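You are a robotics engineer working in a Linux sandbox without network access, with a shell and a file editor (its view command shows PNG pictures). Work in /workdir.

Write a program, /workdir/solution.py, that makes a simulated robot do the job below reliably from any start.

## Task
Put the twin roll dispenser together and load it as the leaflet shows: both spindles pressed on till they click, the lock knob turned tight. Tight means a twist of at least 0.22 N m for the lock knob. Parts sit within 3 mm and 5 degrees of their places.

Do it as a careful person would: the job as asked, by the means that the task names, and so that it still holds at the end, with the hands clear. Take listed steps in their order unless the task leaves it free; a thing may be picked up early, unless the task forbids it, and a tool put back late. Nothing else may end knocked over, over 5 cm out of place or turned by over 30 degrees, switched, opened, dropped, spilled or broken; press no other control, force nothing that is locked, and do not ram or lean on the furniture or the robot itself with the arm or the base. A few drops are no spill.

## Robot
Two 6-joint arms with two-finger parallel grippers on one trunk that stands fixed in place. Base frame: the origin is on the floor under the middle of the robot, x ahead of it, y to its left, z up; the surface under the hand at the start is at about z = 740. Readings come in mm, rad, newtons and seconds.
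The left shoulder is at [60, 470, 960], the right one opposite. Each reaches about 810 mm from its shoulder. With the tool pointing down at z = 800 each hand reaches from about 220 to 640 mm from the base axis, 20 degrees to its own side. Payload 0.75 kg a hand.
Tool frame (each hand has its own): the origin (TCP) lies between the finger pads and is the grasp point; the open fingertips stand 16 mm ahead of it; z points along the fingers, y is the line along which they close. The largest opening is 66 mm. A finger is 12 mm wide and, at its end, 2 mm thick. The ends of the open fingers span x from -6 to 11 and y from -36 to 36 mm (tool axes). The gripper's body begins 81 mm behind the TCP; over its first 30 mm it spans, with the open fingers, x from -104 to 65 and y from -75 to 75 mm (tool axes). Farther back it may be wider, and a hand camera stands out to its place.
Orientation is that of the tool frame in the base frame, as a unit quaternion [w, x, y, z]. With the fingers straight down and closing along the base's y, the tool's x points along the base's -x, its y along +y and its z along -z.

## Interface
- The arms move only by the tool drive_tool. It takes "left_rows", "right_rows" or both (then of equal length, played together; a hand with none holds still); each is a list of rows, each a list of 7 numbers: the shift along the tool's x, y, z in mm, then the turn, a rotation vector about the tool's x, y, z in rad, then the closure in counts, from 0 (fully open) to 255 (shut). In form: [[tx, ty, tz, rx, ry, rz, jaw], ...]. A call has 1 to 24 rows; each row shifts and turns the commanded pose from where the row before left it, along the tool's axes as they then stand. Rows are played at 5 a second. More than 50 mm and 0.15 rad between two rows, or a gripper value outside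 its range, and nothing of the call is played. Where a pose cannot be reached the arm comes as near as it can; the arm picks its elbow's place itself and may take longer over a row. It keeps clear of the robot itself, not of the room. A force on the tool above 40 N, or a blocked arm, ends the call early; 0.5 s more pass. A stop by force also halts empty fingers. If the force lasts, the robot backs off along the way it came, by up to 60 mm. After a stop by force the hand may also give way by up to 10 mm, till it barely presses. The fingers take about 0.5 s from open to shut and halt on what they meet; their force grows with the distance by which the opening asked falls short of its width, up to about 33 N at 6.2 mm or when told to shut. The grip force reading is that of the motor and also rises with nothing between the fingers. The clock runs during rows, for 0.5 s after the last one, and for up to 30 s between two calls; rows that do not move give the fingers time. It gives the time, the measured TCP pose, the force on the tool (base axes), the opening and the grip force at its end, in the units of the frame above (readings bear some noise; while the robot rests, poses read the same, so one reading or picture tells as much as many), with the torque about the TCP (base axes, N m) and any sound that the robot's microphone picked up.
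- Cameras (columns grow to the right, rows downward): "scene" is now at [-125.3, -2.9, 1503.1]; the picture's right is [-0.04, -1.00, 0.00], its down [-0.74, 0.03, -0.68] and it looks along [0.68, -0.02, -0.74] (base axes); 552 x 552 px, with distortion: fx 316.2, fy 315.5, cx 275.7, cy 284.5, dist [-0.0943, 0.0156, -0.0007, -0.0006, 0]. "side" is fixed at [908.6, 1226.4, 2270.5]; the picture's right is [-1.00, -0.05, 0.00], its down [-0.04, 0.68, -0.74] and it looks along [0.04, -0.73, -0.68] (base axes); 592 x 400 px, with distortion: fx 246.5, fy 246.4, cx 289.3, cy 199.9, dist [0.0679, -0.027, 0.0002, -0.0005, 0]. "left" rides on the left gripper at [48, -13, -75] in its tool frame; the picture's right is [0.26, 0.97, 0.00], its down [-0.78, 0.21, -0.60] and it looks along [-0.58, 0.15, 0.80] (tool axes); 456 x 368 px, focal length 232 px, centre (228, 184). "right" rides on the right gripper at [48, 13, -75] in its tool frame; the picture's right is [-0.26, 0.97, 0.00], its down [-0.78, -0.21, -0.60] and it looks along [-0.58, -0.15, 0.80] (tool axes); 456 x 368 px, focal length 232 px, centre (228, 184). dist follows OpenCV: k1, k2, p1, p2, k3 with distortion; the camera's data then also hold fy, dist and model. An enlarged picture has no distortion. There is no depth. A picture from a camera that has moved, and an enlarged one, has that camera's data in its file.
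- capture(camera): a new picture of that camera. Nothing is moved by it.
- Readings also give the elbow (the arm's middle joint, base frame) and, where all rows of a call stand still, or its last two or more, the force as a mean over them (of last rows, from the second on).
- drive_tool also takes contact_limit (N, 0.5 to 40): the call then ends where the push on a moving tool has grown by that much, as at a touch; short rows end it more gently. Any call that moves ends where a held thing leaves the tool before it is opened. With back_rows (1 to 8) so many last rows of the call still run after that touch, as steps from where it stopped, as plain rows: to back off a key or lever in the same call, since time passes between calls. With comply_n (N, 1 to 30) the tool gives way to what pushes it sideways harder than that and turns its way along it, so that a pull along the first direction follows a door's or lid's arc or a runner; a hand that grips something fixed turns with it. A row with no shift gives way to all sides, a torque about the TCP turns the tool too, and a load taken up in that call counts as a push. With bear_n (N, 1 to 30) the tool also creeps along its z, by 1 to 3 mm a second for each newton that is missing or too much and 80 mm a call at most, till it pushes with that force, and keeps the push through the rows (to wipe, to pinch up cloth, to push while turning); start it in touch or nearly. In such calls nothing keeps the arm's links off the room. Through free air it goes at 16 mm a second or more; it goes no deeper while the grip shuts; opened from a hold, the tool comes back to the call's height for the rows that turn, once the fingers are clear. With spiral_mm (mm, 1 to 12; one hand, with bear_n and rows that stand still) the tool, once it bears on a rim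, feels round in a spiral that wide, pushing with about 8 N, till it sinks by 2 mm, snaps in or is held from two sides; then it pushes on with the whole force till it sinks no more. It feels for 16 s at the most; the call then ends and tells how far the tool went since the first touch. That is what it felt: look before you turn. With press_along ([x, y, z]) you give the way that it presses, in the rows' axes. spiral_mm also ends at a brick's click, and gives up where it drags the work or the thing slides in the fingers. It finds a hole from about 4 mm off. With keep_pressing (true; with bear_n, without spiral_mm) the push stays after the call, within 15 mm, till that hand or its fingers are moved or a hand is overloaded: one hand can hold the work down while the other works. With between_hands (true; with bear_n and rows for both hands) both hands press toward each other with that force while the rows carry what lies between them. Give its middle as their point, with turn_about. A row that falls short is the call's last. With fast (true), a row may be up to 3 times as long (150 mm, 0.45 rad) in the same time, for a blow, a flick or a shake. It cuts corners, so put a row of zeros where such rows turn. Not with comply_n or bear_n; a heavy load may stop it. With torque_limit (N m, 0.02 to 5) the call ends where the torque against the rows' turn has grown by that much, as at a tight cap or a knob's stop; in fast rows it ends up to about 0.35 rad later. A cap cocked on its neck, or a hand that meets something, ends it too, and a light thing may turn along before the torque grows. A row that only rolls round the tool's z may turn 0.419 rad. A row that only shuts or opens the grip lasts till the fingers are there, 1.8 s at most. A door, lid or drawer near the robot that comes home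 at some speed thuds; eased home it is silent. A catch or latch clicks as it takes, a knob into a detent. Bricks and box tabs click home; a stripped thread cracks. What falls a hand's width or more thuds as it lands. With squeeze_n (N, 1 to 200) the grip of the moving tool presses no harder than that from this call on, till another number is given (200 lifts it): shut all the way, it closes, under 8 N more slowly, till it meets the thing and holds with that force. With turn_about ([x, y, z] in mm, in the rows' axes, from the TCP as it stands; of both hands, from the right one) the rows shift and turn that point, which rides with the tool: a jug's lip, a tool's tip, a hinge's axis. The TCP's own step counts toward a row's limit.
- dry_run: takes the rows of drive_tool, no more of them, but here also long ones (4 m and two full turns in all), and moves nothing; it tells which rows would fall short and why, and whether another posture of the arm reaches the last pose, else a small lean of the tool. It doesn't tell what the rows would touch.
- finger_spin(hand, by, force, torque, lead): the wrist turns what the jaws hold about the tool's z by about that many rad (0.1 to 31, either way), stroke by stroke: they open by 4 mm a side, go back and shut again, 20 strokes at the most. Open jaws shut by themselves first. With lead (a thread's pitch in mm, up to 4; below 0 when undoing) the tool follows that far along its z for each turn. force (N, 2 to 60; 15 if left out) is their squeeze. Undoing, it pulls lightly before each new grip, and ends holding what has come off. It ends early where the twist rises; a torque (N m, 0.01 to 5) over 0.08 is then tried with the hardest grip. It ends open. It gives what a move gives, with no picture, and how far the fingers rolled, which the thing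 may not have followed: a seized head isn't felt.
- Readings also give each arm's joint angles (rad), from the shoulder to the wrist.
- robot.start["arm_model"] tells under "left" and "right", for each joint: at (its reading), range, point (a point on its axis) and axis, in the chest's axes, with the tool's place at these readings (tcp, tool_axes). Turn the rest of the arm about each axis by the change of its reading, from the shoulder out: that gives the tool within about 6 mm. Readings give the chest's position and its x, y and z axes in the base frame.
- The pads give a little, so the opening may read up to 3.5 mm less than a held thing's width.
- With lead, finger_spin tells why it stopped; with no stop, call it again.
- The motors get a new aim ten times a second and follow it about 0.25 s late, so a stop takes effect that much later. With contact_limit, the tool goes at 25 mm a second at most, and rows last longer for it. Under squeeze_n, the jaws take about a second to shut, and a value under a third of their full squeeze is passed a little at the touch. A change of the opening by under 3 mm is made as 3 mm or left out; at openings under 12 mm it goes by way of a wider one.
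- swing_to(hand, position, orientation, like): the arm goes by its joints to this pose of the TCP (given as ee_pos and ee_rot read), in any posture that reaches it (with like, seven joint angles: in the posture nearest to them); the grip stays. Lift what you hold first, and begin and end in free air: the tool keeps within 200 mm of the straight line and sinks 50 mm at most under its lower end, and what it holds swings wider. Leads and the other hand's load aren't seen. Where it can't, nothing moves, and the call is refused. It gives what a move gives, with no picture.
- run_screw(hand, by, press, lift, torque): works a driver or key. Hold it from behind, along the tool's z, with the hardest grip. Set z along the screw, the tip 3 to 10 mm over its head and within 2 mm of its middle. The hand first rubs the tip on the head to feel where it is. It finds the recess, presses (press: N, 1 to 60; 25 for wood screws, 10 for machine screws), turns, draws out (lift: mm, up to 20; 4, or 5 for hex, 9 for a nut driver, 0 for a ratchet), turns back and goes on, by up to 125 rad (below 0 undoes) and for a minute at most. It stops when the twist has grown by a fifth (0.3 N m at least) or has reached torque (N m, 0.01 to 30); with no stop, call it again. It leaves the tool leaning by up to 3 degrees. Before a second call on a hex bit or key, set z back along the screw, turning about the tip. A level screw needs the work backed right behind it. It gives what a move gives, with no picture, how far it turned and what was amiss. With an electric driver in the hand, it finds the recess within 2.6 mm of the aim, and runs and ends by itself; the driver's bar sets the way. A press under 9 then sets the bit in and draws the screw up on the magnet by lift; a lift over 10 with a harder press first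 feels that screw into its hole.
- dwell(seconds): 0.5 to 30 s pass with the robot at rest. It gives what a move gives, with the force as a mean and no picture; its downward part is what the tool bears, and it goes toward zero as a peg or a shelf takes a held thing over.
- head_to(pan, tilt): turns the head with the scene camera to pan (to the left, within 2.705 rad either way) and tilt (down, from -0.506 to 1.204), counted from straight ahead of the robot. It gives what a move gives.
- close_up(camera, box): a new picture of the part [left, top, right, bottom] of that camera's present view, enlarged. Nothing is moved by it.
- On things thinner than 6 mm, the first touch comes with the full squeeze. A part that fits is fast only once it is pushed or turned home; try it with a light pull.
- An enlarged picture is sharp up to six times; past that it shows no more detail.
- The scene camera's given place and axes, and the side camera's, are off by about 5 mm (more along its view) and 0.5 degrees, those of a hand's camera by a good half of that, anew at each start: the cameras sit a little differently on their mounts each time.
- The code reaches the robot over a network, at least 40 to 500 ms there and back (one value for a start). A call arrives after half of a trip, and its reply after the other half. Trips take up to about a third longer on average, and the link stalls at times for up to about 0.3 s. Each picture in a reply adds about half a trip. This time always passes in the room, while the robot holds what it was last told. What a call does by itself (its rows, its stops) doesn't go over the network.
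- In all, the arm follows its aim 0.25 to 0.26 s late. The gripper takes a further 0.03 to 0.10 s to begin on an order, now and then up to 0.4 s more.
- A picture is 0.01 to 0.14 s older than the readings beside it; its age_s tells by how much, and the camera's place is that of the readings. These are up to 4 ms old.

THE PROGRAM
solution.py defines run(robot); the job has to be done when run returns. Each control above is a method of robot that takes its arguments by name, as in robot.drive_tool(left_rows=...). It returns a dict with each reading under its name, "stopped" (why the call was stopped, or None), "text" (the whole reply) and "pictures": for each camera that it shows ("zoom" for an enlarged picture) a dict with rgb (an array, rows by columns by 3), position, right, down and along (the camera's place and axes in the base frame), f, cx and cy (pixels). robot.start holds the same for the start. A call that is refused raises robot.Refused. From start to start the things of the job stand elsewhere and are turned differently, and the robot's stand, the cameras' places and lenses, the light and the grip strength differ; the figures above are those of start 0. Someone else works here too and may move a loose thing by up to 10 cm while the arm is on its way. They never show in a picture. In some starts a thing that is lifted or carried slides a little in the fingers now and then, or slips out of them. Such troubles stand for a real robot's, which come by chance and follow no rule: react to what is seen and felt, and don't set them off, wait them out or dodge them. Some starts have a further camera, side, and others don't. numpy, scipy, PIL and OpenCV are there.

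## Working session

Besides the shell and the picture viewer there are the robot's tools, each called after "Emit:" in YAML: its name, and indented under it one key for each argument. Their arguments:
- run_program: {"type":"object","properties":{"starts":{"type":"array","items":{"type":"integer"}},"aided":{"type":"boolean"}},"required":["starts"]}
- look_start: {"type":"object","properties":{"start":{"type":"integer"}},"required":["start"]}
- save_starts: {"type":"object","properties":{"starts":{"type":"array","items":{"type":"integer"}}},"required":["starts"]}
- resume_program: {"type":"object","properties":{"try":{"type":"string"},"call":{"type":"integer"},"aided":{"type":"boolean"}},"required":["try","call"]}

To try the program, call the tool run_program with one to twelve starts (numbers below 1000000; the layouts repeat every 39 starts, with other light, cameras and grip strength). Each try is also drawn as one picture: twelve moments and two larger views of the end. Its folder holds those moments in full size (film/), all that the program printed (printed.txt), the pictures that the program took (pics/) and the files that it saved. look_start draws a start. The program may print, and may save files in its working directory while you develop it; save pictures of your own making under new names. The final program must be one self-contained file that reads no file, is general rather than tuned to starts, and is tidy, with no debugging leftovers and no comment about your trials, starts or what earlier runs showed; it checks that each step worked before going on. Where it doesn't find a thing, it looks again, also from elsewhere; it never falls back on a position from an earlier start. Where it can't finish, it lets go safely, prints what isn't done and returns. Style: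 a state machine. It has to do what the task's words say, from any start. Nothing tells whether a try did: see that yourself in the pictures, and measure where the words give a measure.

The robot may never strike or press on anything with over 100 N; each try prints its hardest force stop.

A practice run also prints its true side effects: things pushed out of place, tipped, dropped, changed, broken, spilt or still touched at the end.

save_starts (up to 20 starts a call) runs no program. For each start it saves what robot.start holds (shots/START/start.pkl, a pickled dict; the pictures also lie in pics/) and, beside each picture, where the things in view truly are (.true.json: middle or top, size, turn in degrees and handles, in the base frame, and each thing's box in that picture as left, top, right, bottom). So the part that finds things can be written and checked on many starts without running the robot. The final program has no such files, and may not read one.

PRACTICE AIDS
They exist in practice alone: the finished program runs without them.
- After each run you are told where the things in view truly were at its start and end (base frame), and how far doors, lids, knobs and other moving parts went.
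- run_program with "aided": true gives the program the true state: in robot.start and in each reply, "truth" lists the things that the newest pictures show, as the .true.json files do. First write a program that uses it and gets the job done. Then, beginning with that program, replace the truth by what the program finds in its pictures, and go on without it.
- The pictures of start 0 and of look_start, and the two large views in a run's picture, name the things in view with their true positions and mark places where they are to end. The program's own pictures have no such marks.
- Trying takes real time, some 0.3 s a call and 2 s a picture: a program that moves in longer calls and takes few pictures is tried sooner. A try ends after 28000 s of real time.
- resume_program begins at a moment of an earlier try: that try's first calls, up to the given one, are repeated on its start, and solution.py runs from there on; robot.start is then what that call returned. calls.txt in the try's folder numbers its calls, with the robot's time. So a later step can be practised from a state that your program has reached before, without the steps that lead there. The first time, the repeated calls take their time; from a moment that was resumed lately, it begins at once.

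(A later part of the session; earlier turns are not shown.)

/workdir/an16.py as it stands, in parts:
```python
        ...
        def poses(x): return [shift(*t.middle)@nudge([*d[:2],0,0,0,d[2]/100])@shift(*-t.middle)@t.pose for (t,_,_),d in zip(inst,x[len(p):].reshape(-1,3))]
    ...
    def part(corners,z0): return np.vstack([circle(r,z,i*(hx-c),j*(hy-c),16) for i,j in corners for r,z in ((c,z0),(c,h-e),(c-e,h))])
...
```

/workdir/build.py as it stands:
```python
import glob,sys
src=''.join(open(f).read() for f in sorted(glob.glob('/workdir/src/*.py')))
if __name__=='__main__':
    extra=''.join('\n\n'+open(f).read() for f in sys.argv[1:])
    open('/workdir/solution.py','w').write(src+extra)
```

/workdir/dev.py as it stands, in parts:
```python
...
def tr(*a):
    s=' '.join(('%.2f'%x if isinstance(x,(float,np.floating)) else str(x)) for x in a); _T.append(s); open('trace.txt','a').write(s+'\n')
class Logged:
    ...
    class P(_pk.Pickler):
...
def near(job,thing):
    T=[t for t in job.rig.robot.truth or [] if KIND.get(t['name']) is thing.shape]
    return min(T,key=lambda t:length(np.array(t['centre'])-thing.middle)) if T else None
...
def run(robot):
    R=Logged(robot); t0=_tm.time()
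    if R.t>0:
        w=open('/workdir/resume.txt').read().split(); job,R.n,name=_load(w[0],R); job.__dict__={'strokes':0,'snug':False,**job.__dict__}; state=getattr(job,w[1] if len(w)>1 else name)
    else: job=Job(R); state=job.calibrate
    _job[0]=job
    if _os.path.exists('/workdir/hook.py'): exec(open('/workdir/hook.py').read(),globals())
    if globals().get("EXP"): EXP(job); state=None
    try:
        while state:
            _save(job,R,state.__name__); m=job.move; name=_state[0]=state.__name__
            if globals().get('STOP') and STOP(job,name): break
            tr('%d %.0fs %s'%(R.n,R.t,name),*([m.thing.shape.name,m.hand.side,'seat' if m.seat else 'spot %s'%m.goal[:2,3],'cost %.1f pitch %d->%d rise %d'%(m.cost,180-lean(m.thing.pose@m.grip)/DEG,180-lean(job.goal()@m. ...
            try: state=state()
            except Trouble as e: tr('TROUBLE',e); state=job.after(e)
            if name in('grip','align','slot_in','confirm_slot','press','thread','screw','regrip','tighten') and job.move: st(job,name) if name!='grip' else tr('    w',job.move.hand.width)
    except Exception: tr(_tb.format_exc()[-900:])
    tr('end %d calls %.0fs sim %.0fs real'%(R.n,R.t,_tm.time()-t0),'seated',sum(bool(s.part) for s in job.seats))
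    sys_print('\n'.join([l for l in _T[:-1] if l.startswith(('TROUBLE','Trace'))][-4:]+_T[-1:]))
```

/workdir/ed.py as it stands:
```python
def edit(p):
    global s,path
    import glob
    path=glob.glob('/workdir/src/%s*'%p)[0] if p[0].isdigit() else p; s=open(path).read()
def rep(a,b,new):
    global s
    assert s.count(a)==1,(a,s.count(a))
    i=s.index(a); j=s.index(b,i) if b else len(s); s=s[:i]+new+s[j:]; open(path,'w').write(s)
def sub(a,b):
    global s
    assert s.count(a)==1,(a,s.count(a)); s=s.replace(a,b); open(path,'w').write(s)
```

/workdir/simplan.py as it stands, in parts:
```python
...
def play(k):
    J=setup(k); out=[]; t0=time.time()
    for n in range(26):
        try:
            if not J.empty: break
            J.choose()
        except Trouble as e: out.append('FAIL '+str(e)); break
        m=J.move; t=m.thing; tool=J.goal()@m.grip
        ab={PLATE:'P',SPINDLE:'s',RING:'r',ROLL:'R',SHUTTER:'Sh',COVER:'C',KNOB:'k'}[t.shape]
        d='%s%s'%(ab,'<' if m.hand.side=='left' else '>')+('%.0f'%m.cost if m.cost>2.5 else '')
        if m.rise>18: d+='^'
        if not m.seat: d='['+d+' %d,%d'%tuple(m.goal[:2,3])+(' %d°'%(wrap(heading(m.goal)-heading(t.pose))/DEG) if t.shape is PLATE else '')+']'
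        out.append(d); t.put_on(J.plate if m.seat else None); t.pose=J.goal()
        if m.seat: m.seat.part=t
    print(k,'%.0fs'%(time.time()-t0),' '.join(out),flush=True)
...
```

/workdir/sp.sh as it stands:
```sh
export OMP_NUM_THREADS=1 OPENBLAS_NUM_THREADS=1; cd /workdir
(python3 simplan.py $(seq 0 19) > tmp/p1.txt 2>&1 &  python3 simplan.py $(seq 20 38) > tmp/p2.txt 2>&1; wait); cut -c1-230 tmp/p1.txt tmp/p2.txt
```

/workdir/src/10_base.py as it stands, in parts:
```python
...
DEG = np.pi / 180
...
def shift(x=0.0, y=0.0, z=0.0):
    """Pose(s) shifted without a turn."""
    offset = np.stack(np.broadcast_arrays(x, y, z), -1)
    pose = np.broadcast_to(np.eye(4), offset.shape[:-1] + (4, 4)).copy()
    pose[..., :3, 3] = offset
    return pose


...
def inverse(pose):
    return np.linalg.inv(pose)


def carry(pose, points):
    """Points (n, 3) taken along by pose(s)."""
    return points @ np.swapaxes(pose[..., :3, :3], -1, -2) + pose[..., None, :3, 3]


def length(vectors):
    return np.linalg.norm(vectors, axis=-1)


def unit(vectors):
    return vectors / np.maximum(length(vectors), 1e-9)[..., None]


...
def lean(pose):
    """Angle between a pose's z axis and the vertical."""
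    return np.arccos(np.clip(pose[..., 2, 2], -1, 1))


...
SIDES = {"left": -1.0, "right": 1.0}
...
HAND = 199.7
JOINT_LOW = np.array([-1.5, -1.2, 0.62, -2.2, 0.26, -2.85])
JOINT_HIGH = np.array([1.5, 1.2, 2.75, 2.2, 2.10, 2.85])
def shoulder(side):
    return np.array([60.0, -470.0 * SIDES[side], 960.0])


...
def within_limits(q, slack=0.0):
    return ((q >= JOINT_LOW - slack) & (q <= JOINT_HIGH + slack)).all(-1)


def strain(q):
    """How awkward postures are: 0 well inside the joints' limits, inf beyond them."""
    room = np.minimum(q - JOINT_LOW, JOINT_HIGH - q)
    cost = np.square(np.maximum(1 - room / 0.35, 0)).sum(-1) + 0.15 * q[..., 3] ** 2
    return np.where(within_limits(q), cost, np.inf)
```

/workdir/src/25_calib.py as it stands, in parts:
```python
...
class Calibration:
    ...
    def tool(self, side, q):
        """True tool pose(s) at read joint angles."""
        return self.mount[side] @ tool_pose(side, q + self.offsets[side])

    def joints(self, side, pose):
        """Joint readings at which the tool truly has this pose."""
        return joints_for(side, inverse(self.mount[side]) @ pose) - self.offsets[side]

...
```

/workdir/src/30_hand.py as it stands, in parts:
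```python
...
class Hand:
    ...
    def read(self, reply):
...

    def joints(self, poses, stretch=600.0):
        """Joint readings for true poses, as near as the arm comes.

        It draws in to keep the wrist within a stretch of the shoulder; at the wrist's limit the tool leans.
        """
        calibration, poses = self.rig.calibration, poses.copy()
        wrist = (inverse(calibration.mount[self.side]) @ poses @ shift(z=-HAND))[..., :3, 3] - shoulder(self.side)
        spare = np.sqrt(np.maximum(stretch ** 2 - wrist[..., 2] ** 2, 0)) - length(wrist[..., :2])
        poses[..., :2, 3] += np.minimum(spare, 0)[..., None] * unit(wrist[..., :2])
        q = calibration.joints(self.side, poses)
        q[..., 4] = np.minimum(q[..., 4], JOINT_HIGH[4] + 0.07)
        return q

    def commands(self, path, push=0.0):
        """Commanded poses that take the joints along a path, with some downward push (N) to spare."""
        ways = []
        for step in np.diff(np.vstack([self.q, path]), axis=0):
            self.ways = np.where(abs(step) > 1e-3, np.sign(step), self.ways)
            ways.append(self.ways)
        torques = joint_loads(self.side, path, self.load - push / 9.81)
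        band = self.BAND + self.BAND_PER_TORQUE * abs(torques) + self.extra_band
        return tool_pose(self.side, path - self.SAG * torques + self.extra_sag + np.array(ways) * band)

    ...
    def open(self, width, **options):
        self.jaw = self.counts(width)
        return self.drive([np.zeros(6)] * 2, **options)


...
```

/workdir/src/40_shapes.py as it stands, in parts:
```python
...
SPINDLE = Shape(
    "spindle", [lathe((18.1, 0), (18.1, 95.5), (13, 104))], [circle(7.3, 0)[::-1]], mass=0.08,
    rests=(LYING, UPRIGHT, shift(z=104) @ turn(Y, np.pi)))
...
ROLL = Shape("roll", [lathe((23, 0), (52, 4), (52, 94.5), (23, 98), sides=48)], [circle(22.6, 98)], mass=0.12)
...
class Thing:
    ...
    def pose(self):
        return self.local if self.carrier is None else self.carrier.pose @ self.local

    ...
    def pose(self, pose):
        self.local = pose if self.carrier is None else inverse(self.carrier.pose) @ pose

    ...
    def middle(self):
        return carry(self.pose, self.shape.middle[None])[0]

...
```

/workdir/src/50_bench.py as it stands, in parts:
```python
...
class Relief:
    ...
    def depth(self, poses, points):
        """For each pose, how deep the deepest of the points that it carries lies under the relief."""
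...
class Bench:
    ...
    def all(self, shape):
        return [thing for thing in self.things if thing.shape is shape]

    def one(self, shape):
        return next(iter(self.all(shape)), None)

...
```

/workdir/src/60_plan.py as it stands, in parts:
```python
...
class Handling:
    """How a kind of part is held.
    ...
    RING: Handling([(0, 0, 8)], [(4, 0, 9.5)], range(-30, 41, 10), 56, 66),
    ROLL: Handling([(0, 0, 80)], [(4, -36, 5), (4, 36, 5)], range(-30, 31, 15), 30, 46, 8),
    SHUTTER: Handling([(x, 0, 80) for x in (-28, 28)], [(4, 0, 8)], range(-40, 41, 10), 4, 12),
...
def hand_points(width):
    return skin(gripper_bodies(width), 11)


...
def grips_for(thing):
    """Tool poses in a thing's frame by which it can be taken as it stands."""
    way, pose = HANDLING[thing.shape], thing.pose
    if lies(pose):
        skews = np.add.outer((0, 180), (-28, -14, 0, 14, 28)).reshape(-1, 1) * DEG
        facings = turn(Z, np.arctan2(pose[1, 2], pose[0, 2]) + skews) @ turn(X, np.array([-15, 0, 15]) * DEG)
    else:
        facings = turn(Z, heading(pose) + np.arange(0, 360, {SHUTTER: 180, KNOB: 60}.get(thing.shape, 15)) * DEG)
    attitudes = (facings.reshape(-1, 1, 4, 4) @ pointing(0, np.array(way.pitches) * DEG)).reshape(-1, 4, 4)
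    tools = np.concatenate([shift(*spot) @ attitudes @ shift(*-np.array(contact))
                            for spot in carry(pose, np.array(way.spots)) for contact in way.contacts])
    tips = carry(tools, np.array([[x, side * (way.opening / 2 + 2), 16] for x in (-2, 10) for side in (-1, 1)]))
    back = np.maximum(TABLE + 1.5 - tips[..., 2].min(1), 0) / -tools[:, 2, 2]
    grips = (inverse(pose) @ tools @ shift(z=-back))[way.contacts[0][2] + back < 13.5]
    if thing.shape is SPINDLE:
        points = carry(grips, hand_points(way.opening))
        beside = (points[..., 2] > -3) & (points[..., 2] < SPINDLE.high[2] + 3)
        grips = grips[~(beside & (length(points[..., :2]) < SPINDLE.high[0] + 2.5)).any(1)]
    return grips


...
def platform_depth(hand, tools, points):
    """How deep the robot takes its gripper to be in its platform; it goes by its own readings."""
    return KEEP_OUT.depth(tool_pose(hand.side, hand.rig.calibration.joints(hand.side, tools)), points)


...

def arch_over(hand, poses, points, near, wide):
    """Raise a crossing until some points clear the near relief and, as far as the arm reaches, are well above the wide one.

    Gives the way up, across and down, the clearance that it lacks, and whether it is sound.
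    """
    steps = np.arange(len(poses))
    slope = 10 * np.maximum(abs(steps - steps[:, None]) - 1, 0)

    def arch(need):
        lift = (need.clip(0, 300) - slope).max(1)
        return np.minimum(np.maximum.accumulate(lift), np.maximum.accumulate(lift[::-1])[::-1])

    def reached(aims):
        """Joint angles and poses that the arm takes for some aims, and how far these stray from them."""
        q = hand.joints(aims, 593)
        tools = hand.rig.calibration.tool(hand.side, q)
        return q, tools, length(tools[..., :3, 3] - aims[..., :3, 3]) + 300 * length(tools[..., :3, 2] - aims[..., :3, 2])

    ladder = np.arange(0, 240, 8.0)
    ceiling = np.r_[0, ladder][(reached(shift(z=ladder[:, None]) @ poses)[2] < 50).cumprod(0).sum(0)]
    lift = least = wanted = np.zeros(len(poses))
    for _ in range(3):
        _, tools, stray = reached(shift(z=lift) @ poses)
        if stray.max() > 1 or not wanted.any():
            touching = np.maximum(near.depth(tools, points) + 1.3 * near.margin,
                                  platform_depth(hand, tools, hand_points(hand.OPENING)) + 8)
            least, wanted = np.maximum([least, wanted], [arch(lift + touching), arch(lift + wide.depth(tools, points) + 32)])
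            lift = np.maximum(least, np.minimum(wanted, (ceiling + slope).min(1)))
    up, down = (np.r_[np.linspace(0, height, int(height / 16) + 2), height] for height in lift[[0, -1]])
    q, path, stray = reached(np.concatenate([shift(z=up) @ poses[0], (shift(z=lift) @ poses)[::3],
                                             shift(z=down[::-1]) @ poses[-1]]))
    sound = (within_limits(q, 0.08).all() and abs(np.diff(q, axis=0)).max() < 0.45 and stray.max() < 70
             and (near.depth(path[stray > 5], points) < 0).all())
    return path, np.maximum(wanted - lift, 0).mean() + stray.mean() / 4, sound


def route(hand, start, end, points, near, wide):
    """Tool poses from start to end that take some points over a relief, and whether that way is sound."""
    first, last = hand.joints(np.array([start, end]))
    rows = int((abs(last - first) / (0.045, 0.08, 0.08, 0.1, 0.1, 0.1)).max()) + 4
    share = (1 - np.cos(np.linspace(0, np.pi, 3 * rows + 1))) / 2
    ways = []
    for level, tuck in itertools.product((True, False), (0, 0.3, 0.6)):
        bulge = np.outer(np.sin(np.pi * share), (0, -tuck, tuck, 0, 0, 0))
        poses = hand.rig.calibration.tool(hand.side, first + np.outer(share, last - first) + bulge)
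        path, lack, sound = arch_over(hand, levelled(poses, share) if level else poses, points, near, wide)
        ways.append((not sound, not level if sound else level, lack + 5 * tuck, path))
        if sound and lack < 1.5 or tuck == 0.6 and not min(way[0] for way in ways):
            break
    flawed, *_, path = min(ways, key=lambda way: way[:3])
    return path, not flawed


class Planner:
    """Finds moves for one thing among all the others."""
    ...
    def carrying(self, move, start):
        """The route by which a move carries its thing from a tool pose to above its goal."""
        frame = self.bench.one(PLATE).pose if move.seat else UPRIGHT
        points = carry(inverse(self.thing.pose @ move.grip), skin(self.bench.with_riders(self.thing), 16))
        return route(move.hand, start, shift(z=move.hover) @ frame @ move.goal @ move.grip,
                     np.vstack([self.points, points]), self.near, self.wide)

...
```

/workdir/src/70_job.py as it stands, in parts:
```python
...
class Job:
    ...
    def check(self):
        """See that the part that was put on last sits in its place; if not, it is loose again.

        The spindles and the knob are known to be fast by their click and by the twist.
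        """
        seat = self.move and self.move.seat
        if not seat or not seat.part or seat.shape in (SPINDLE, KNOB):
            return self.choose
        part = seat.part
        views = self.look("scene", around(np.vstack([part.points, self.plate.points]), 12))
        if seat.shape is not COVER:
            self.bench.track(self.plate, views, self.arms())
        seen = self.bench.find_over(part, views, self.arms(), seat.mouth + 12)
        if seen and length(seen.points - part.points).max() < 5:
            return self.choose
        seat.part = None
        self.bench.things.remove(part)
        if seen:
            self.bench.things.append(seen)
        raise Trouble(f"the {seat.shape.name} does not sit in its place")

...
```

```bash
cd /workdir && cat > e.py <<'E'
from ed import *
edit('70')
sub("if seen and length(seen.points - part.points).max() < 5:","if seen and seen.middle[2] < part.middle[2] + 5:")
E
python3 e.py; python3 - <<'E'
s=open('/workdir/simplan.py').read()
s=s.replace("""        out.append(d);""","""        P=Planner(J.rig,J.bench,t).carrying(m,t.pose@m.grip)[0]; q=m.hand.joints(P); tl=lean(P@inverse(m.grip)).max()/DEG
        if q[:,2].min()<.8: d+='e%.2f'%q[:,2].min()
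        if t.shape is not SPINDLE and tl>5: d+='t%.0f'%tl
        out.append(d);""")
open('/workdir/simplan.py','w').write(s)
E
time bash sp.sh
```

```text
0 25s [R<3 315,570] [k<5 420,660] [P<5 315,60 0°] s< s<4e0.76 r< r< R<^ R<^ Sh>e0.65 C>e0.79 k<
1 21s [R<3 330,495] [s<4 409,660] [s<4 581,539] [k<4 600,465] [P<6 360,60 -170°]e0.76 s< s< r< r< R<^ R<^ Sh> C> k<
2 20s [r<3 495,645] [s<4 424,615] [P>15 405,120 9°]e0.69 s< s< r< r< R<^ R<3^e0.61 [P< 405,-30 0°] Sh> C>e0.75 k>e0.70
3 11s [P<19 375,570 9°]e0.67 s< s< r< r< R<^ R<^ [P<9 480,-90 -170°]e0.75 Sh>e0.63 C>e0.79 k>e0.61
4 12s [P<19 495,540 0°]e0.61 s< [s>4 375,-127] s< r< r< R<^ [P<6 360,-75 -9°] R<^e0.73 Sh>e0.67 C> k>3e0.66
5 11s [P<18 375,540 0°] s< s< r< r< R<^ R<^ [P< 375,-60 0°] Sh> C>e0.61 k>
6 20s [r<3 435,555] [P>15 375,60 0°] [s>5 314,-168] s> [s>8 371,-614] s>e0.65 r< r< R<^ [R<5 540,405] R<^e0.73 [P< 375,-60 0°] Sh> C> k>
7 21s [r<3 480,555] [s<4 308,480] [P>43 330,15 -9°] s< [s<5 284,626] s< r< r<^ R<^ FAIL there is no way to fit the roll
8 17s [r<3 570,525] [R<3 435,540] [P>20 375,120 29°]e0.77 s< [P<17 375,120 -180°] s> r< r< R<^ [P<5 345,-75 160°]e0.61 R<^ Sh> C> k>
9 13s [P<19 435,510 0°] s< [s>4 345,-157] s< r< r< R<^ [R<5 390,180] R<^ [P<7 450,-60 -119°] Sh> C>e0.77 k>e0.61
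10 15s [P<16 465,90 -30°] s< [s<4 379,690] s< r< r< R<^ [k>3 570,-540] [P<5 390,-45 -49°] R<^e0.61 Sh>e0.61 C>e0.61 k>
11 15s [R<3 540,630] [s<4 450,397] [P>6 390,60 90°] s< s< r< r< R<^ R<^e0.68 Sh>e0.74 [k<6 435,660] C>e0.78 k<
12 28s [r<3 405,555] [R<3 345,660] [r>3 360,-660] [s>4 319,-494] [P>11 330,30 0°] s< s> r> r< R<^ R<^e0.71 Sh> C> k>e0.61
13 17s [P<16 465,510 0°]e0.73 s< s< r< r< [R<5 480,255] R<^ [P<5 390,-30 130°] [R<5 345,435] R<^ [P> 390,-555 0°] Sh> C> k>
14 20s [R<3 570,450] [r<3 555,600] [P>17 390,150 90°]e0.61 s> s< r< r< R<^ [R<6 450,435] R<^ [P< 390,-60 0°] Sh> C>e0.74 k>
15 22s [s<4 439,374] [s<4 435,608] [P>15 405,60 40°]e0.61 s< s< r< r< [R<6 465,525] R<^ [k>3 405,-585] [P<4 360,-75 40°] [R<6 450,435]e0.79 R<^e0.76 Sh>e0.65 C>e0.75 k>
16 17s [r<3 390,630] [s<4 454,555] [P>15 390,60 -20°] s< s< r< r> R<^ [P>3 345,-75 30°] [R<5 405,525] R<^ Sh> C> k>
17 10s [r<3 420,630] [k<6 480,435] [P>3 360,45 79°]e0.70 s< [s<5 364,390] s< r< r<e0.75 R<^ R<^e0.67 Sh>e0.61 C> k<
18 12s [k<3 375,660] [s<4 450,548] [P<5 375,45 -110°] s< [s<4 299,626] s< r< r< R<^ R<^e0.65 Sh>3e0.61 C> k<
19 11s [P<18 600,465 9°]e0.73 s< [s>5 375,-142] s< r< r< R<^ R<^e0.69 [P<3 375,0 0°] Sh>e0.61 C> k>e0.61
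20 16s [s<4 480,518] [P>16 420,120 -40°]e0.61 s< [s<7 450,518] s< r< r< R<^ [P> 465,-120 20°]e0.63 R>^ Sh> C> k>
21 14s [r<3 480,585] [s<4 299,371] [P>7 330,15 0°] s<3 [s>9 289,-600] s>4 r< r<e0.70 R<^ R<^e0.61 Sh> C> k>e0.75
22 19s [r<3 480,570] [r<3 570,465] [P>17 375,105 0°] s> [P<16 420,105 150°] s> r< r< R<^e0.63 [R<6 480,585] R<^ [P< 390,-60 20°] Sh> C> k>
23 15s [s<4 424,359] [s<4 450,548] [P>7 330,30 89°] s< s< r< r< R<^ R<^e0.69 Sh> C> k>e0.61
24 19s [r<3 555,360] [r<3 465,480] [s<4 269,619] [P>4 330,30 0°]e0.61 s< s< r< r<e0.74 R<^ R<^e0.61 Sh> C>e0.70 k>e0.61
25 14s [r<3 540,495] [s<4 424,359] [P>5 330,-15 0°] s< [s<5 330,548] s<e0.68 r< r> R<^ R<^e0.61 Sh> C>e0.61t6 k>
26 13s [P<17 450,630 0°]e0.74 s< [s<5 450,412] s< r< r< R<^ [P<6 390,-45 0°] R<^e0.61 Sh>e0.66 C>e0.61 k>
27 9s [s<4 439,570] [P>3 345,15 0°]e0.69 s< s>3 r< r< R<^e0.77 R<^e0.61 Sh> C> k>e0.66
28 14s [P>15 390,30 59°] s< [s<4 409,675] s< r< r< R<^e0.79 [P<4 390,-30 -29°] [R<6 300,660] R<^e0.61 Sh>e0.61 C> [k>4 480,-645] k>
29 12s [r<3 465,615] [P>15 375,60 -30°]e0.69 [s<4 299,611] [P<5 330,30 -150°]e0.73 s< s< r< r<e0.79 R<^ R<^e0.66 Sh> C>e0.79 k>e0.61
30 23s [r<3 435,510] [R<3 555,540] [s<4 435,593] [P>14 375,75 -9°] s< s>3 r< r< R<^ R<^ [P< 375,-60 0°] Sh>e0.71 C> k>
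31 23s [r<3 435,285] [s<4 439,615] [s>4 409,-254] [P>10 330,30 149°]e0.62 s< s> r< r<e0.77 R<^e0.71 [R<5 555,405] R<^e0.69 Sh> C> k>e0.61
32 22s [r>3 405,-285] [k<3 465,495] [s<4 435,608] [P>9 330,60 0°] s< [s<12 349,585]e0.67 s< r< r> R<^ R<^ Sh>e0.62 C>e0.61 k<
33 10s [P<16 465,105 40°] s< s<4 r< r< R<^e0.77 [k>3 450,-465] [P<3 345,-75 30°] R<^e0.78 Sh> C>e0.73 k>
34 16s [s<4 420,578] [P<15 360,75 90°] s< [s<5 465,473] s< r< r< R<^ R<^ [P< 345,0 9°] Sh> C>e0.72 k>
35 11s [P<20 555,525 0°]e0.61 s< s< r< r< R<^e0.80 [P<9 360,-75 170°]e0.70 [R<5 480,465] R<^e0.72 Sh> C>e0.67 k>
36 25s [r<3 570,420] [r<3 510,555] [R<4 375,375] [P>21 450,135 -20°]e0.65 s< [s<10 420,563]e0.78 s< r< r< R<^ R<^ [P< 435,-105 -49°] Sh> C>e0.69 k>
37 13s [s<4 424,600] [P>15 360,90 9°] s< s> r< r< R<^ [k>3 390,-660] [P<5 360,-75 -20°] R<^e0.71 Sh> C> k>
38 9s [P<15 480,600 0°] s< s<3 r< r< R<^ R<^ [P<6 465,-75 -59°] Sh> C>e0.64 k>e0.61
real	5m36.181s
user	9m27.321s
sys	0m51.260s
```

```bash
cd /workdir && cat > e.py <<'E'
from ed import *
edit('10')
sub("JOINT_LOW = np.array([-1.5, -1.2, 0.62, -2.2, 0.26, -2.85])","JOINT_LOW = np.array([-1.5, -1.2, 0.47, -2.2, 0.26, -2.85])")
sub('''    cost = np.square(np.maximum(1 - room / 0.35, 0)).sum(-1) + 0.15 * q[..., 3] ** 2
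''','''    cost = np.square(np.maximum(1 - room / 0.35, 0)).sum(-1) + 0.15 * q[..., 3] ** 2
    cost += 25 * np.maximum(0.85 - q[..., 2], 0) ** 2
''')
edit('30')
rep('    def joints(self, poses, stretch=600.0):','    def commands(self','''    def wrists(self, poses):
        """Where the wrist is for some tool poses, from the shoulder."""
        return (inverse(self.rig.calibration.mount[self.side]) @ poses @ shift(z=-HAND))[..., :3, 3] - shoulder(self.side)

    def joints(self, poses, stretch=602.0):
        """Joint readings for true poses, as near as the arm comes.

        It draws in to keep the wrist within a stretch of the shoulder; at the wrist's limit the tool leans.
        """
        wrist = self.wrists(poses)
        spare = np.sqrt(np.maximum(stretch ** 2 - wrist[..., 2] ** 2, 0)) - length(wrist[..., :2])
        inward = np.minimum(spare, 0)[..., None] * unit(wrist[..., :2])
        q = self.rig.calibration.joints(self.side, shift(inward[..., 0], inward[..., 1]) @ poses)
        q[..., 4] = np.minimum(q[..., 4], JOINT_HIGH[4] + 0.07)
        return q

''')
edit('60')
sub("ROLL: Handling([(0, 0, 80)], [(4, -36, 5)","ROLL: Handling([(0, 0, 80), (0, 0, 90)], [(4, -36, 5)")
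sub('''    if thing.shape is SPINDLE:
        points = carry(grips, hand_points(way.opening))
''','''    if thing.shape is ROLL:
        # Upright fingers go deep into the core; leaning ones would meet its rim there.
        grips = grips[(lean(grips) > 174 * DEG) == (grips[:, 2, 3] < 88)]
    if thing.shape is SPINDLE:
        points = carry(grips, hand_points(way.opening))
''')
rep('def arch_over(','def route(','''def arch_over(hand, poses, points, near, wide):
    """Raise a crossing until some points clear the near relief and, as far as the arm reaches, are well above the wide one.

    Gives the way up, across and down, the clearance that it lacks, and whether it is sound.
    """
    steps = np.arange(len(poses))
    slope = 10 * np.maximum(abs(steps - steps[:, None]) - 1, 0)
    ends = poses[[0, -1]]
    stretches = length(hand.wrists(shift(z=near.depth(ends, points).clip(0) + 12) @ ends)).clip(575, 601)
    stretches = np.interp(steps / steps[-1], (0, 0.4, 0.6, 1), (stretches[0], 575, 575, stretches[1]))

    def arch(need):
        lift = (need.clip(0, 300) - slope).max(1)
        return np.minimum(np.maximum.accumulate(lift), np.maximum.accumulate(lift[::-1])[::-1])

    def raised(heights, at=steps):
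        """Joint angles and poses that the arm takes to raise some poses, and how far it strays from the vertical."""
        aims = shift(z=heights) @ poses[at]
        q = hand.joints(aims, stretches[at])
        tools = hand.rig.calibration.tool(hand.side, q)
        return q, tools, length(tools[..., :3, 3] - aims[..., :3, 3]) + 300 * length(tools[..., :3, 2] - aims[..., :3, 2])

    ladder = np.arange(0, 240, 8.0)
    ceiling = np.r_[0, ladder][(raised(ladder[:, None])[2] < 60).cumprod(0).sum(0)]
    lift = least = wanted = np.zeros(len(poses))
    for again in range(3):
        _, tools, stray = raised(lift)
        if stray.max() > 1 or not again:
            touching = np.maximum(near.depth(tools, points) + 1.3 * near.margin,
                                  platform_depth(hand, tools, hand_points(hand.OPENING)) + 8)
            least, wanted = np.maximum([least, wanted], [arch(lift + touching), arch(lift + wide.depth(tools, points) + 32)])
            lift = np.maximum(least, np.minimum(wanted, (ceiling + slope).min(1)))
    up, down = (np.r_[np.linspace(0, height, int(height / 16) + 2), height] for height in lift[[0, -1]])
    q, path, stray = raised(np.r_[up, lift[::3], down[::-1]], np.r_[[0] * len(up), steps[::3], [-1] * len(down)])
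    sound = (within_limits(q, 0.08).all() and abs(np.diff(q, axis=0)).max() < 0.45 and stray.max() < 80
             and (near.depth(path[stray > 5], points) < 0).all())
    return path, np.maximum(wanted - lift, 0).mean() + stray.mean() / 8, sound


''')
E
python3 e.py; export OMP_NUM_THREADS=1 OPENBLAS_NUM_THREADS=1; (python3 simplan.py 7 9 11 13 0 1 & python3 simplan.py 2 3 4 10 24 28; wait)
```

```text
2 20s [r<3 495,645] [s<4 424,615] [P>15 405,120 9°] s< s< r< r< R<^ R<3^e0.72 [P< 405,-30 0°] Sh> C> k>e0.75
7 21s [r<3 480,555] [s<4 308,480] [P>43 330,15 -9°] s< [s<5 284,626] s< r< r<e0.77 R<^ [R<11 330,360]e0.63 R<^e0.68 Sh> C> k>e0.80
3 9s [P<19 375,570 9°]e0.69 s< s< r< r< R<^ R<^ [P<8 480,-90 -170°]e0.78 Sh>e0.72 C> k>e0.66
9 14s [P<19 435,510 0°] s< [s>4 345,-157] s< r< r< R<^ [R<5 390,90] [k>3 555,-615] [P<5 450,-90 79°] [R>5 360,-375] R>^ Sh> C> k>
4 12s [P<19 495,540 0°] s< [s>4 375,-127] s< r< r< R<^ [P<6 360,-75 -9°] R<^e0.73 Sh>e0.76 C> k>3e0.67
11 13s [R<3 540,630] [s<4 450,397] [P>6 390,60 90°] s< s< r< r< R<^ R<^e0.79 Sh> [k<6 435,660] C> k<
10 13s [P<16 465,90 -30°] s< [s<4 379,690] s< r< r< R<^ [k>3 570,-540] [P<5 390,-45 -49°] R<^e0.70 Sh>e0.72 C> k>
13 18s [P<16 465,510 0°] s< s< r< r< [R<5 480,255] R<^ [P<5 390,-30 130°] [R<5 345,435] R<^ [P> 390,-15 -9°] Sh>7e0.45 C>e0.79 k>e0.72
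24 19s [r<3 555,360] [r<3 465,480] [s<4 269,619] [P>4 330,30 0°] s< s< r< r< R<^ R<^e0.78 Sh> C> k>e0.63
0 16s [R<3 315,570] [k<5 420,660] [P>5 315,60 0°] s< s<4e0.78 r< r< R<^ R<^ Sh>e0.74 C>e0.79 k<
28 14s [P>15 390,30 59°] s< [s<4 409,675] s< r< r< R<^e0.79 [P>4 390,-30 -29°] [R<5 300,660] R<^e0.68 Sh>e0.45 C> [k>4 480,-645] k>
1 20s [R<3 330,495] [s<4 409,660] [s<4 581,539] [k<4 600,465] [P<6 360,60 -170°] s< s< r< r< R<^ R<^ Sh> C> k<
```

```bash
cd /workdir && python3 - <<'E'
s=open('dev.py').read()
s=s.replace("            if name in('grip','align'","            if name=='calibrate': tr('    sightings',[sum(x[0]==k for x in job.rig.calibration.sightings) for k in SIDES])\n            if name in('grip','align'")
open('dev.py','w').write(s)
E
python3 build.py dev.py; cat hook.py
```

```text
(no output)
```

Emit:
run_program:
  starts: [1,3,4,9,10,11,13,14,15,16,18,19]
  aided: true

```text
start 1: the program ran to its end; ended at 1483 s after 666 calls; force stops 0; side effects: none; picture: runs/055_start1/film.png
truly, at the start (base frame, mm): back plate middle [520.0, 25.0, 811.0], turned 82.0 degrees; dispenser cover middle [501.0, -299.0, 805.0], turned -84.0 degrees; shutter middle [345.0, -176.0, 793.0], turned -96.0 degrees; brake ring middle [302.0, 332.0, 745.0], turned -131.0 degrees; pink toilet roll middle [336.0, 61.0, 789.0], turned -127.0 degrees; brake ring middle [501.0, 523.0, 745.0], turned -30.0 degrees; pink toilet roll middle [508.0, 354.0, 789.0], turned -130.0 degrees; lock knob middle [350.0, -79.0, 751.0], turned 71.0 degrees; roll spindle middle [463.0, 215.0, 758.0], turned 23.0 degrees; roll spindle middle [325.0, 217.0, 758.0], turned -90.0 degrees; slotted block middle [345.0, -176.0, 754.0], turned -96.0 degrees
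truly, at the end (base frame, mm): back plate middle [346.0, 69.0, 811.0], turned -87.0 degrees; dispenser cover middle [346.0, 70.0, 809.0], turned -87.0 degrees; shutter middle [287.0, 20.0, 789.0], turned 93.0 degrees; brake ring middle [344.0, 133.0, 749.0], turned -24.0 degrees; pink toilet roll middle [351.0, 6.0, 803.0], turned -156.0 degrees; brake ring middle [349.0, 7.0, 749.0], turned -117.0 degrees; pink toilet roll middle [345.0, 131.0, 803.0], turned 154.0 degrees; lock knob middle [346.0, 69.0, 886.0], turned 79.0 degrees; roll spindle middle [349.0, 7.0, 796.0], turned -89.0 degrees; roll spindle middle [343.0, 132.0, 796.0], turned -5.0 degrees
end 666 calls 1481s sim 1342s real seated 9

start 3: the program ran to its end; ended at 1073 s after 398 calls; force stops 0; side effects: none; picture: runs/055_start3/film.png
truly, at the start (base frame, mm): back plate middle [585.0, -69.0, 811.0], turned 72.0 degrees; dispenser cover middle [609.0, -390.0, 805.0], turned -132.0 degrees; shutter middle [343.0, -99.0, 793.0], turned -116.0 degrees; brake ring middle [483.0, 466.0, 745.0], turned -105.0 degrees; pink toilet roll middle [526.0, 181.0, 789.0], turned -116.0 degrees; brake ring middle [327.0, 312.0, 745.0], turned 115.0 degrees; pink toilet roll middle [539.0, 343.0, 789.0], turned -82.0 degrees; lock knob middle [381.0, -313.0, 751.0], turned -162.0 degrees; roll spindle middle [327.0, 106.0, 758.0], turned -127.0 degrees; roll spindle middle [437.0, 32.0, 758.0], turned 92.0 degrees; slotted block middle [343.0, -99.0, 754.0], turned -116.0 degrees
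truly, at the end (base frame, mm): back plate middle [603.0, 4.0, 811.0], turned 73.0 degrees; dispenser cover middle [609.0, -390.0, 805.0], turned -132.0 degrees; shutter middle [343.0, -99.0, 793.0], turned -116.0 degrees; brake ring middle [483.0, 466.0, 745.0], turned -105.0 degrees; pink toilet roll middle [392.0, 633.0, 789.0], turned 7.0 degrees; brake ring middle [327.0, 312.0, 745.0], turned 115.0 degrees; pink toilet roll middle [539.0, 343.0, 789.0], turned -82.0 degrees; lock knob middle [381.0, -313.0, 751.0], turned -162.0 degrees; roll spindle middle [327.0, 106.0, 758.0], turned -127.0 degrees; roll spindle middle [381.0, 454.0, 758.0], turned 30.0 degrees
TROUBLE the back plate is no longer where it was
TROUBLE the back plate is no longer where it was
TROUBLE the back plate is no longer where it was
TROUBLE the back plate is no longer where it was
end 398 calls 1073s sim 800s real seated 0

start 4: the program ran to its end; ended at 1274 s after 689 calls; force stops 0; side effects: none; picture: runs/055_start4/film.png
truly, at the start (base frame, mm): back plate middle [549.0, -70.0, 811.0], turned 96.0 degrees; dispenser cover middle [432.0, -428.0, 805.0], turned 176.0 degrees; shutter middle [329.0, -268.0, 793.0], turned -63.0 degrees; brake ring middle [328.0, 204.0, 745.0], turned 128.0 degrees; pink toilet roll middle [478.0, 160.0, 789.0], turned 13.0 degrees; brake ring middle [376.0, 440.0, 745.0], turned -142.0 degrees; pink toilet roll middle [635.0, 364.0, 789.0], turned 24.0 degrees; lock knob middle [618.0, -283.0, 751.0], turned 163.0 degrees; roll spindle middle [325.0, 15.0, 758.0], turned 61.0 degrees; roll spindle middle [328.0, -113.0, 758.0], turned -80.0 degrees; slotted block middle [329.0, -268.0, 754.0], turned -63.0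 degrees
truly, at the end (base frame, mm): back plate middle [387.0, -32.0, 811.0], turned -11.0 degrees; dispenser cover middle [387.0, -32.0, 809.0], turned -11.0 degrees; shutter middle [420.0, -101.0, 789.0], turned -11.0 degrees; brake ring middle [448.0, -45.0, 749.0], turned 101.0 degrees; pink toilet roll middle [446.0, -44.0, 803.0], turned -52.0 degrees; brake ring middle [324.0, -20.0, 749.0], turned -94.0 degrees; pink toilet roll middle [326.0, -19.0, 803.0], turned 70.0 degrees; lock knob middle [387.0, -32.0, 886.0], turned -49.0 degrees; roll spindle middle [448.0, -44.0, 796.0], turned -18.0 degrees; roll spindle middle [325.0, -20.0, 796.0], turned -114.0 degrees
TROUBLE the back plate is no longer where it was
TROUBLE the back plate is no longer where it was
TROUBLE the back plate is no longer where it was
TROUBLE the back plate is no longer where it was
end 689 calls 1273s sim 1101s real seated 9

start 9: the program ran to its end; ended at 821 s after 334 calls; force stops 0; side effects: none; picture: runs/055_start9/film.png
truly, at the start (base frame, mm): back plate middle [583.0, -27.0, 811.0], turned 105.0 degrees; dispenser cover middle [556.0, -342.0, 805.0], turned -93.0 degrees; shutter middle [417.0, -237.0, 793.0], turned -99.0 degrees; brake ring middle [359.0, 72.0, 745.0], turned -32.0 degrees; pink toilet roll middle [494.0, 230.0, 789.0], turned 84.0 degrees; brake ring middle [575.0, 467.0, 745.0], turned 85.0 degrees; pink toilet roll middle [679.0, 294.0, 789.0], turned 160.0 degrees; lock knob middle [330.0, -229.0, 751.0], turned -162.0 degrees; roll spindle middle [414.0, -96.0, 758.0], turned -61.0 degrees; roll spindle middle [374.0, 319.0, 758.0], turned -71.0 degrees; slotted block middle [417.0, -237.0, 754.0],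 turned -99.0 degrees
truly, at the end (base frame, mm): back plate middle [583.0, -27.0, 811.0], turned 105.0 degrees; dispenser cover middle [556.0, -342.0, 805.0], turned -93.0 degrees; shutter middle [417.0, -237.0, 793.0], turned -99.0 degrees; brake ring middle [359.0, 72.0, 745.0], turned -32.0 degrees; pink toilet roll middle [494.0, 230.0, 789.0], turned 84.0 degrees; brake ring middle [575.0, 467.0, 745.0], turned 85.0 degrees; pink toilet roll middle [679.0, 294.0, 789.0], turned 160.0 degrees; lock knob middle [330.0, -229.0, 751.0], turned -162.0 degrees; roll spindle middle [414.0, -96.0, 758.0], turned -61.0 degrees; roll spindle middle [374.0, 319.0, 758.0], turned -71.0 degrees
TROUBLE the back plate is no longer where it was
TROUBLE the back plate is no longer where it was
TROUBLE the back plate is no longer where it was
TROUBLE the back plate is no longer where it was
end 334 calls 821s sim 631s real seated 0

start 10: the program ran to its end; ended at 1170 s after 639 calls; force stops 0; side effects: none; picture: runs/055_start10/film.png
truly, at the start (base frame, mm): back plate middle [503.0, 52.0, 811.0], turned -98.0 degrees; dispenser cover middle [574.0, -307.0, 805.0], turned -21.0 degrees; shutter middle [371.0, -195.0, 793.0], turned -105.0 degrees; brake ring middle [325.0, 133.0, 745.0], turned 69.0 degrees; pink toilet roll middle [560.0, 269.0, 789.0], turned 96.0 degrees; brake ring middle [413.0, 428.0, 745.0], turned -80.0 degrees; pink toilet roll middle [534.0, 471.0, 789.0], turned 98.0 degrees; lock knob middle [281.0, -198.0, 751.0], turned 142.0 degrees; roll spindle middle [333.0, -51.0, 758.0], turned 96.0 degrees; roll spindle middle [414.0, 314.0, 758.0], turned -48.0 degrees; slotted block middle [371.0, -195.0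, 754.0], turned -105.0 degrees
truly, at the end (base frame, mm): back plate middle [391.0, -53.0, 811.0], turned -176.0 degrees; dispenser cover middle [391.0, -53.0, 809.0], turned -176.0 degrees; pink toilet roll middle [326.0, -57.0, 803.0], turned 145.0 degrees; brake ring middle [328.0, -56.0, 749.0], turned 131.0 degrees; pink toilet roll middle [453.0, -50.0, 803.0], turned 42.0 degrees; lock knob middle [391.0, -53.0, 886.0], turned -177.0 degrees; roll spindle middle [328.0, -57.0, 796.0], turned 121.0 degrees; roll spindle middle [454.0, -48.0, 796.0], turned 72.0 degrees
end 639 calls 1170s sim 1050s real seated 9

start 11: the program ran to its end; ended at 1411 s after 617 calls; force stops 9, the hardest at 40 N; side effects: none; picture: runs/055_start11/film.png
truly, at the start (base frame, mm): back plate middle [556.0, -72.0, 811.0], turned 175.0 degrees; dispenser cover middle [445.0, -435.0, 805.0], turned -86.0 degrees; shutter middle [429.0, -238.0, 793.0], turned -77.0 degrees; brake ring middle [348.0, 350.0, 745.0], turned -145.0 degrees; pink toilet roll middle [422.0, 184.0, 789.0], turned -169.0 degrees; brake ring middle [428.0, 490.0, 745.0], turned 75.0 degrees; pink toilet roll middle [569.0, 444.0, 789.0], turned -15.0 degrees; lock knob middle [329.0, -160.0, 751.0], turned -167.0 degrees; roll spindle middle [353.0, 44.0, 758.0], turned 111.0 degrees; roll spindle middle [551.0, 165.0, 758.0], turned 132.0 degrees; slotted block middle [429.0, -238.0, 754.0], turned -77.0 degrees
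truly, at the end (base frame, mm): back plate middle [379.0, -19.0, 811.0], turned -101.0 degrees; dispenser cover middle [445.0, -435.0, 805.0], turned -86.0 degrees; shutter middle [310.0, -53.0, 789.0], turned -101.0 degrees; brake ring middle [367.0, -81.0, 749.0], turned -36.0 degrees; pink toilet roll middle [368.0, -82.0, 803.0], turned -102.0 degrees; brake ring middle [391.0, 43.0, 749.0], turned -9.0 degrees; pink toilet roll middle [389.0, 44.0, 803.0], turned -12.0 degrees; lock knob middle [329.0, -160.0, 751.0], turned -167.0 degrees; roll spindle middle [391.0, 43.0, 796.0], turned 1.0 degrees; roll spindle middle [367.0, -81.0, 796.0], turned 169.0 degrees
TROUBLE the right hand was stopped: stopped in row 5 (right hand): the force on the tool passed its limit at 40 N (the readings are from after the stop); the commanded pose is now the measured one
TROUBLE there is no way to fit the cover
TROUBLE there is no way to fit the cover
TROUBLE there is no way to fit the cover
end 617 calls 1364s sim 1190s real seated 7

start 13: the program ran to its end; ended at 1304 s after 688 calls; force stops 0; side effects: none; picture: runs/055_start13/film.png
truly, at the start (base frame, mm): back plate middle [506.0, -104.0, 811.0], turned 3.0 degrees; dispenser cover middle [546.0, -376.0, 805.0], turned -108.0 degrees; shutter middle [302.0, -147.0, 793.0], turned -92.0 degrees; brake ring middle [299.0, 256.0, 745.0], turned 21.0 degrees; pink toilet roll middle [565.0, 99.0, 789.0], turned 88.0 degrees; brake ring middle [403.0, 142.0, 745.0], turned -128.0 degrees; pink toilet roll middle [664.0, 280.0, 789.0], turned -85.0 degrees; lock knob middle [297.0, -305.0, 751.0], turned -131.0 degrees; roll spindle middle [493.0, 358.0, 758.0], turned -93.0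 degrees; roll spindle middle [297.0, 101.0, 758.0], turned 67.0 degrees; slotted block middle [302.0, -147.0, 754.0], turned -92.0 degrees
truly, at the end (base frame, mm): back plate middle [394.0, -26.0, 811.0], turned -48.0 degrees; dispenser cover middle [395.0, -26.0, 809.0], turned -48.0 degrees; shutter middle [380.0, -102.0, 789.0], turned 132.0 degrees; brake ring middle [352.0, 20.0, 749.0], turned -162.0 degrees; pink toilet roll middle [438.0, -74.0, 803.0], turned -114.0 degrees; brake ring middle [436.0, -74.0, 749.0], turned -177.0 degrees; pink toilet roll middle [353.0, 21.0, 803.0], turned -18.0 degrees; lock knob middle [394.0, -26.0, 886.0], turned -117.0 degrees; roll spindle middle [352.0, 20.0, 796.0], turned 43.0 degrees; roll spindle middle [437.0, -73.0, 796.0], turned 136.0 degrees
TROUBLE the back plate is no longer where it was
TROUBLE the back plate is no longer where it was
TROUBLE the back plate is no longer where it was
TROUBLE the spindle is no longer where it was
end 688 calls 1303s sim 1131s real seated 9

start 14: the program ran to its end; ended at 1392 s after 706 calls; force stops 0; side effects: none; picture: runs/055_start14/film.png
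truly, at the start (base frame, mm): back plate middle [562.0, -170.0, 811.0], turned -177.0 degrees; dispenser cover middle [590.0, -569.0, 805.0], turned -1.0 degrees; shutter middle [516.0, -425.0, 793.0], turned -112.0 degrees; brake ring middle [433.0, 72.0, 745.0], turned 154.0 degrees; pink toilet roll middle [565.0, 22.0, 789.0], turned 25.0 degrees; brake ring middle [654.0, 159.0, 745.0], turned 31.0 degrees; pink toilet roll middle [471.0, 225.0, 789.0], turned 24.0 degrees; lock knob middle [414.0, -326.0, 751.0], turned 52.0 degrees; roll spindle middle [398.0, -39.0, 758.0], turned -156.0 degrees; roll spindle middle [344.0, -132.0, 758.0], turned -70.0 degrees; slotted block middle [516.0, -425.0, 754.0], turned -112.0 degrees
truly, at the end (base frame, mm): back plate middle [391.0, -43.0, 811.0], turned -88.0 degrees; dispenser cover middle [391.0, -42.0, 809.0], turned -88.0 degrees; shutter middle [331.0, -91.0, 789.0], turned 92.0 degrees; brake ring middle [389.0, 20.0, 749.0], turned 36.0 degrees; pink toilet roll middle [388.0, 20.0, 803.0], turned -20.0 degrees; brake ring middle [393.0, -105.0, 749.0], turned 91.0 degrees; pink toilet roll middle [395.0, -105.0, 803.0], turned -85.0 degrees; lock knob middle [391.0, -43.0, 886.0], turned -58.0 degrees; roll spindle middle [388.0, 20.0, 796.0], turned 33.0 degrees; roll spindle middle [393.0, -106.0, 796.0], turned -77.0 degrees
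TROUBLE the right hand was stopped: stopped in row 7 (right hand): the held thing left the tool; the commanded pose is now the measured one
TROUBLE the back plate is no longer where it was
end 706 calls 1390s sim 1199s real seated 9

start 15: the program ran to its end; ended at 1452 s after 699 calls; force stops 0; side effects: none; picture: runs/055_start15/film.png
truly, at the start (base frame, mm): back plate middle [494.0, -212.0, 811.0], turned 8.0 degrees; dispenser cover middle [574.0, -526.0, 805.0], turned 143.0 degrees; shutter middle [331.0, -389.0, 793.0], turned -107.0 degrees; brake ring middle [348.0, 188.0, 745.0], turned 150.0 degrees; pink toilet roll middle [575.0, 19.0, 789.0], turned -161.0 degrees; brake ring middle [504.0, 272.0, 745.0], turned -139.0 degrees; pink toilet roll middle [692.0, 221.0, 789.0], turned -84.0 degrees; lock knob middle [292.0, -215.0, 751.0], turned 90.0 degrees; roll spindle middle [323.0, 67.0, 758.0], turned 95.0 degrees; roll spindle middle [451.0, 123.0, 758.0], turned 102.0 degrees; slotted block middle [331.0, -389.0, 754.0], turned -107.0 degrees
truly, at the end (base frame, mm): back plate middle [395.0, -32.0, 811.0], turned -41.0 degrees; dispenser cover middle [395.0, -32.0, 809.0], turned 139.0 degrees; shutter middle [389.0, -108.0, 789.0], turned -41.0 degrees; brake ring middle [348.0, 10.0, 749.0], turned -38.0 degrees; pink toilet roll middle [346.0, 9.0, 803.0], turned 44.0 degrees; brake ring middle [443.0, -73.0, 749.0], turned -75.0 degrees; pink toilet roll middle [441.0, -72.0, 803.0], turned 10.0 degrees; lock knob middle [395.0, -32.0, 886.0], turned 124.0 degrees; roll spindle middle [442.0, -73.0, 796.0], turned 21.0 degrees; roll spindle middle [347.0, 10.0, 796.0], turned 55.0 degrees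; slotted block middle [330.0, -388.0, 754.0], turned -107.0 degrees
TROUBLE the spindle is no longer where it was
end 699 calls 1451s sim 1232s real seated 9

start 16: the program ran to its end; ended at 1401 s after 574 calls; force stops 0; side effects: dp spindle0 on the floor; picture: runs/055_start16/film.png
truly, at the start (base frame, mm): back plate middle [573.0, -250.0, 811.0], turned 77.0 degrees; dispenser cover middle [522.0, -609.0, 805.0], turned 7.0 degrees; shutter middle [396.0, -404.0, 793.0], turned -79.0 degrees; brake ring middle [490.0, -62.0, 745.0], turned -87.0 degrees; pink toilet roll middle [461.0, 257.0, 789.0], turned -145.0 degrees; brake ring middle [363.0, 123.0, 745.0], turned 57.0 degrees; pink toilet roll middle [656.0, 274.0, 789.0], turned 12.0 degrees; lock knob middle [289.0, -591.0, 751.0], turned 150.0 degrees; roll spindle middle [473.0, 34.0, 758.0], turned -22.0 degrees; roll spindle middle [333.0, 237.0, 758.0], turned -112.0 degrees; slotted block middle [396.0, -404.0, 754.0], turned -79.0 degrees
truly, at the end (base frame, mm): back plate middle [486.0, 88.0, 811.0], turned 57.0 degrees; dispenser cover middle [522.0, -609.0, 805.0], turned 7.0 degrees; shutter middle [396.0, -404.0, 793.0], turned -79.0 degrees; brake ring middle [569.0, -49.0, 745.0], turned -87.0 degrees; pink toilet roll middle [397.0, 370.0, 789.0], turned -177.0 degrees; brake ring middle [547.0, 342.0, 745.0], turned -31.0 degrees; pink toilet roll middle [656.0, 274.0, 789.0], turned 12.0 degrees; lock knob middle [289.0, -591.0, 751.0], turned 150.0 degrees; roll spindle middle [386.0, 632.0, 18.0], turned 42.0 degrees; roll spindle middle [452.0, 35.0, 796.0], turned -176.0 degrees; slotted block middle [396.0, -404.0, 754.0], turned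 -79.0 degrees
TROUBLE there is no way to fit the spindle
TROUBLE there is no way to fit the spindle
TROUBLE there is no way to fit the spindle
TROUBLE there is no way to fit the spindle
end 574 calls 1401s sim 1177s real seated 1

start 18: the program ran to its end; ended at 1232 s after 669 calls; force stops 0; side effects: none; picture: runs/055_start18/film.png
truly, at the start (base frame, mm): back plate middle [511.0, 0.0, 811.0], turned 13.0 degrees; dispenser cover middle [555.0, -291.0, 805.0], turned -169.0 degrees; shutter middle [330.0, -212.0, 793.0], turned -73.0 degrees; brake ring middle [353.0, 443.0, 745.0], turned 90.0 degrees; pink toilet roll middle [537.0, 222.0, 789.0], turned -89.0 degrees; brake ring middle [393.0, 233.0, 745.0], turned 142.0 degrees; pink toilet roll middle [515.0, 434.0, 789.0], turned 78.0 degrees; lock knob middle [367.0, 146.0, 751.0], turned -107.0 degrees; roll spindle middle [360.0, 318.0, 758.0], turned -11.0 degrees; roll spindle middle [327.0, -13.0, 758.0], turned 84.0 degrees; slotted block middle [330.0, -212.0, 754.0], turned -73.0 degrees
truly, at the end (base frame, mm): back plate middle [344.0, 51.0, 811.0], turned -88.0 degrees; dispenser cover middle [344.0, 51.0, 809.0], turned -88.0 degrees; shutter middle [284.0, 2.0, 789.0], turned -89.0 degrees; brake ring middle [346.0, -13.0, 749.0], turned -137.0 degrees; pink toilet roll middle [347.0, -14.0, 803.0], turned -71.0 degrees; brake ring middle [343.0, 114.0, 749.0], turned 84.0 degrees; pink toilet roll middle [341.0, 114.0, 803.0], turned -81.0 degrees; lock knob middle [344.0, 51.0, 886.0], turned -46.0 degrees; roll spindle middle [345.0, -12.0, 796.0], turned -173.0 degrees; roll spindle middle [342.0, 114.0, 796.0], turned -9.0 degrees
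TROUBLE the spindle is no longer where it was
TROUBLE the shutter does not find its slot
end 669 calls 1232s sim 1082s real seated 9

start 19: the program ran to its end; ended at 1318 s after 689 calls; force stops 0; side effects: none; picture: runs/055_start19/film.png
truly, at the start (base frame, mm): back plate middle [548.0, -13.0, 811.0], turned -94.0 degrees; dispenser cover middle [517.0, -440.0, 805.0], turned 66.0 degrees; shutter middle [466.0, -233.0, 793.0], turned -94.0 degrees; brake ring middle [323.0, 261.0, 745.0], turned 156.0 degrees; pink toilet roll middle [625.0, 227.0, 789.0], turned 95.0 degrees; brake ring middle [455.0, 196.0, 745.0], turned -88.0 degrees; pink toilet roll middle [457.0, 420.0, 789.0], turned 107.0 degrees; lock knob middle [572.0, -216.0, 751.0], turned 136.0 degrees; roll spindle middle [363.0, -71.0, 758.0], turned -105.0 degrees; roll spindle middle [382.0, 117.0, 758.0], turned 19.0 degrees; slotted block middle [466.0, -233.0, 754.0], turned -94.0 degrees
truly, at the end (base frame, mm): back plate middle [420.0, -24.0, 811.0], turned -75.0 degrees; dispenser cover middle [420.0, -24.0, 809.0], turned -75.0 degrees; shutter middle [373.0, -85.0, 789.0], turned 105.0 degrees; brake ring middle [437.0, -85.0, 749.0], turned 111.0 degrees; pink toilet roll middle [405.0, 35.0, 803.0], turned 125.0 degrees; brake ring middle [403.0, 36.0, 749.0], turned -103.0 degrees; pink toilet roll middle [438.0, -85.0, 803.0], turned 78.0 degrees; lock knob middle [420.0, -24.0, 886.0], turned -123.0 degrees; roll spindle middle [403.0, 37.0, 796.0], turned 67.0 degrees; roll spindle middle [437.0, -85.0, 796.0], turned -128.0 degrees
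TROUBLE the back plate is no longer where it was
TROUBLE the back plate is no longer where it was
end 689 calls 1317s sim 1164s real seated 9
```

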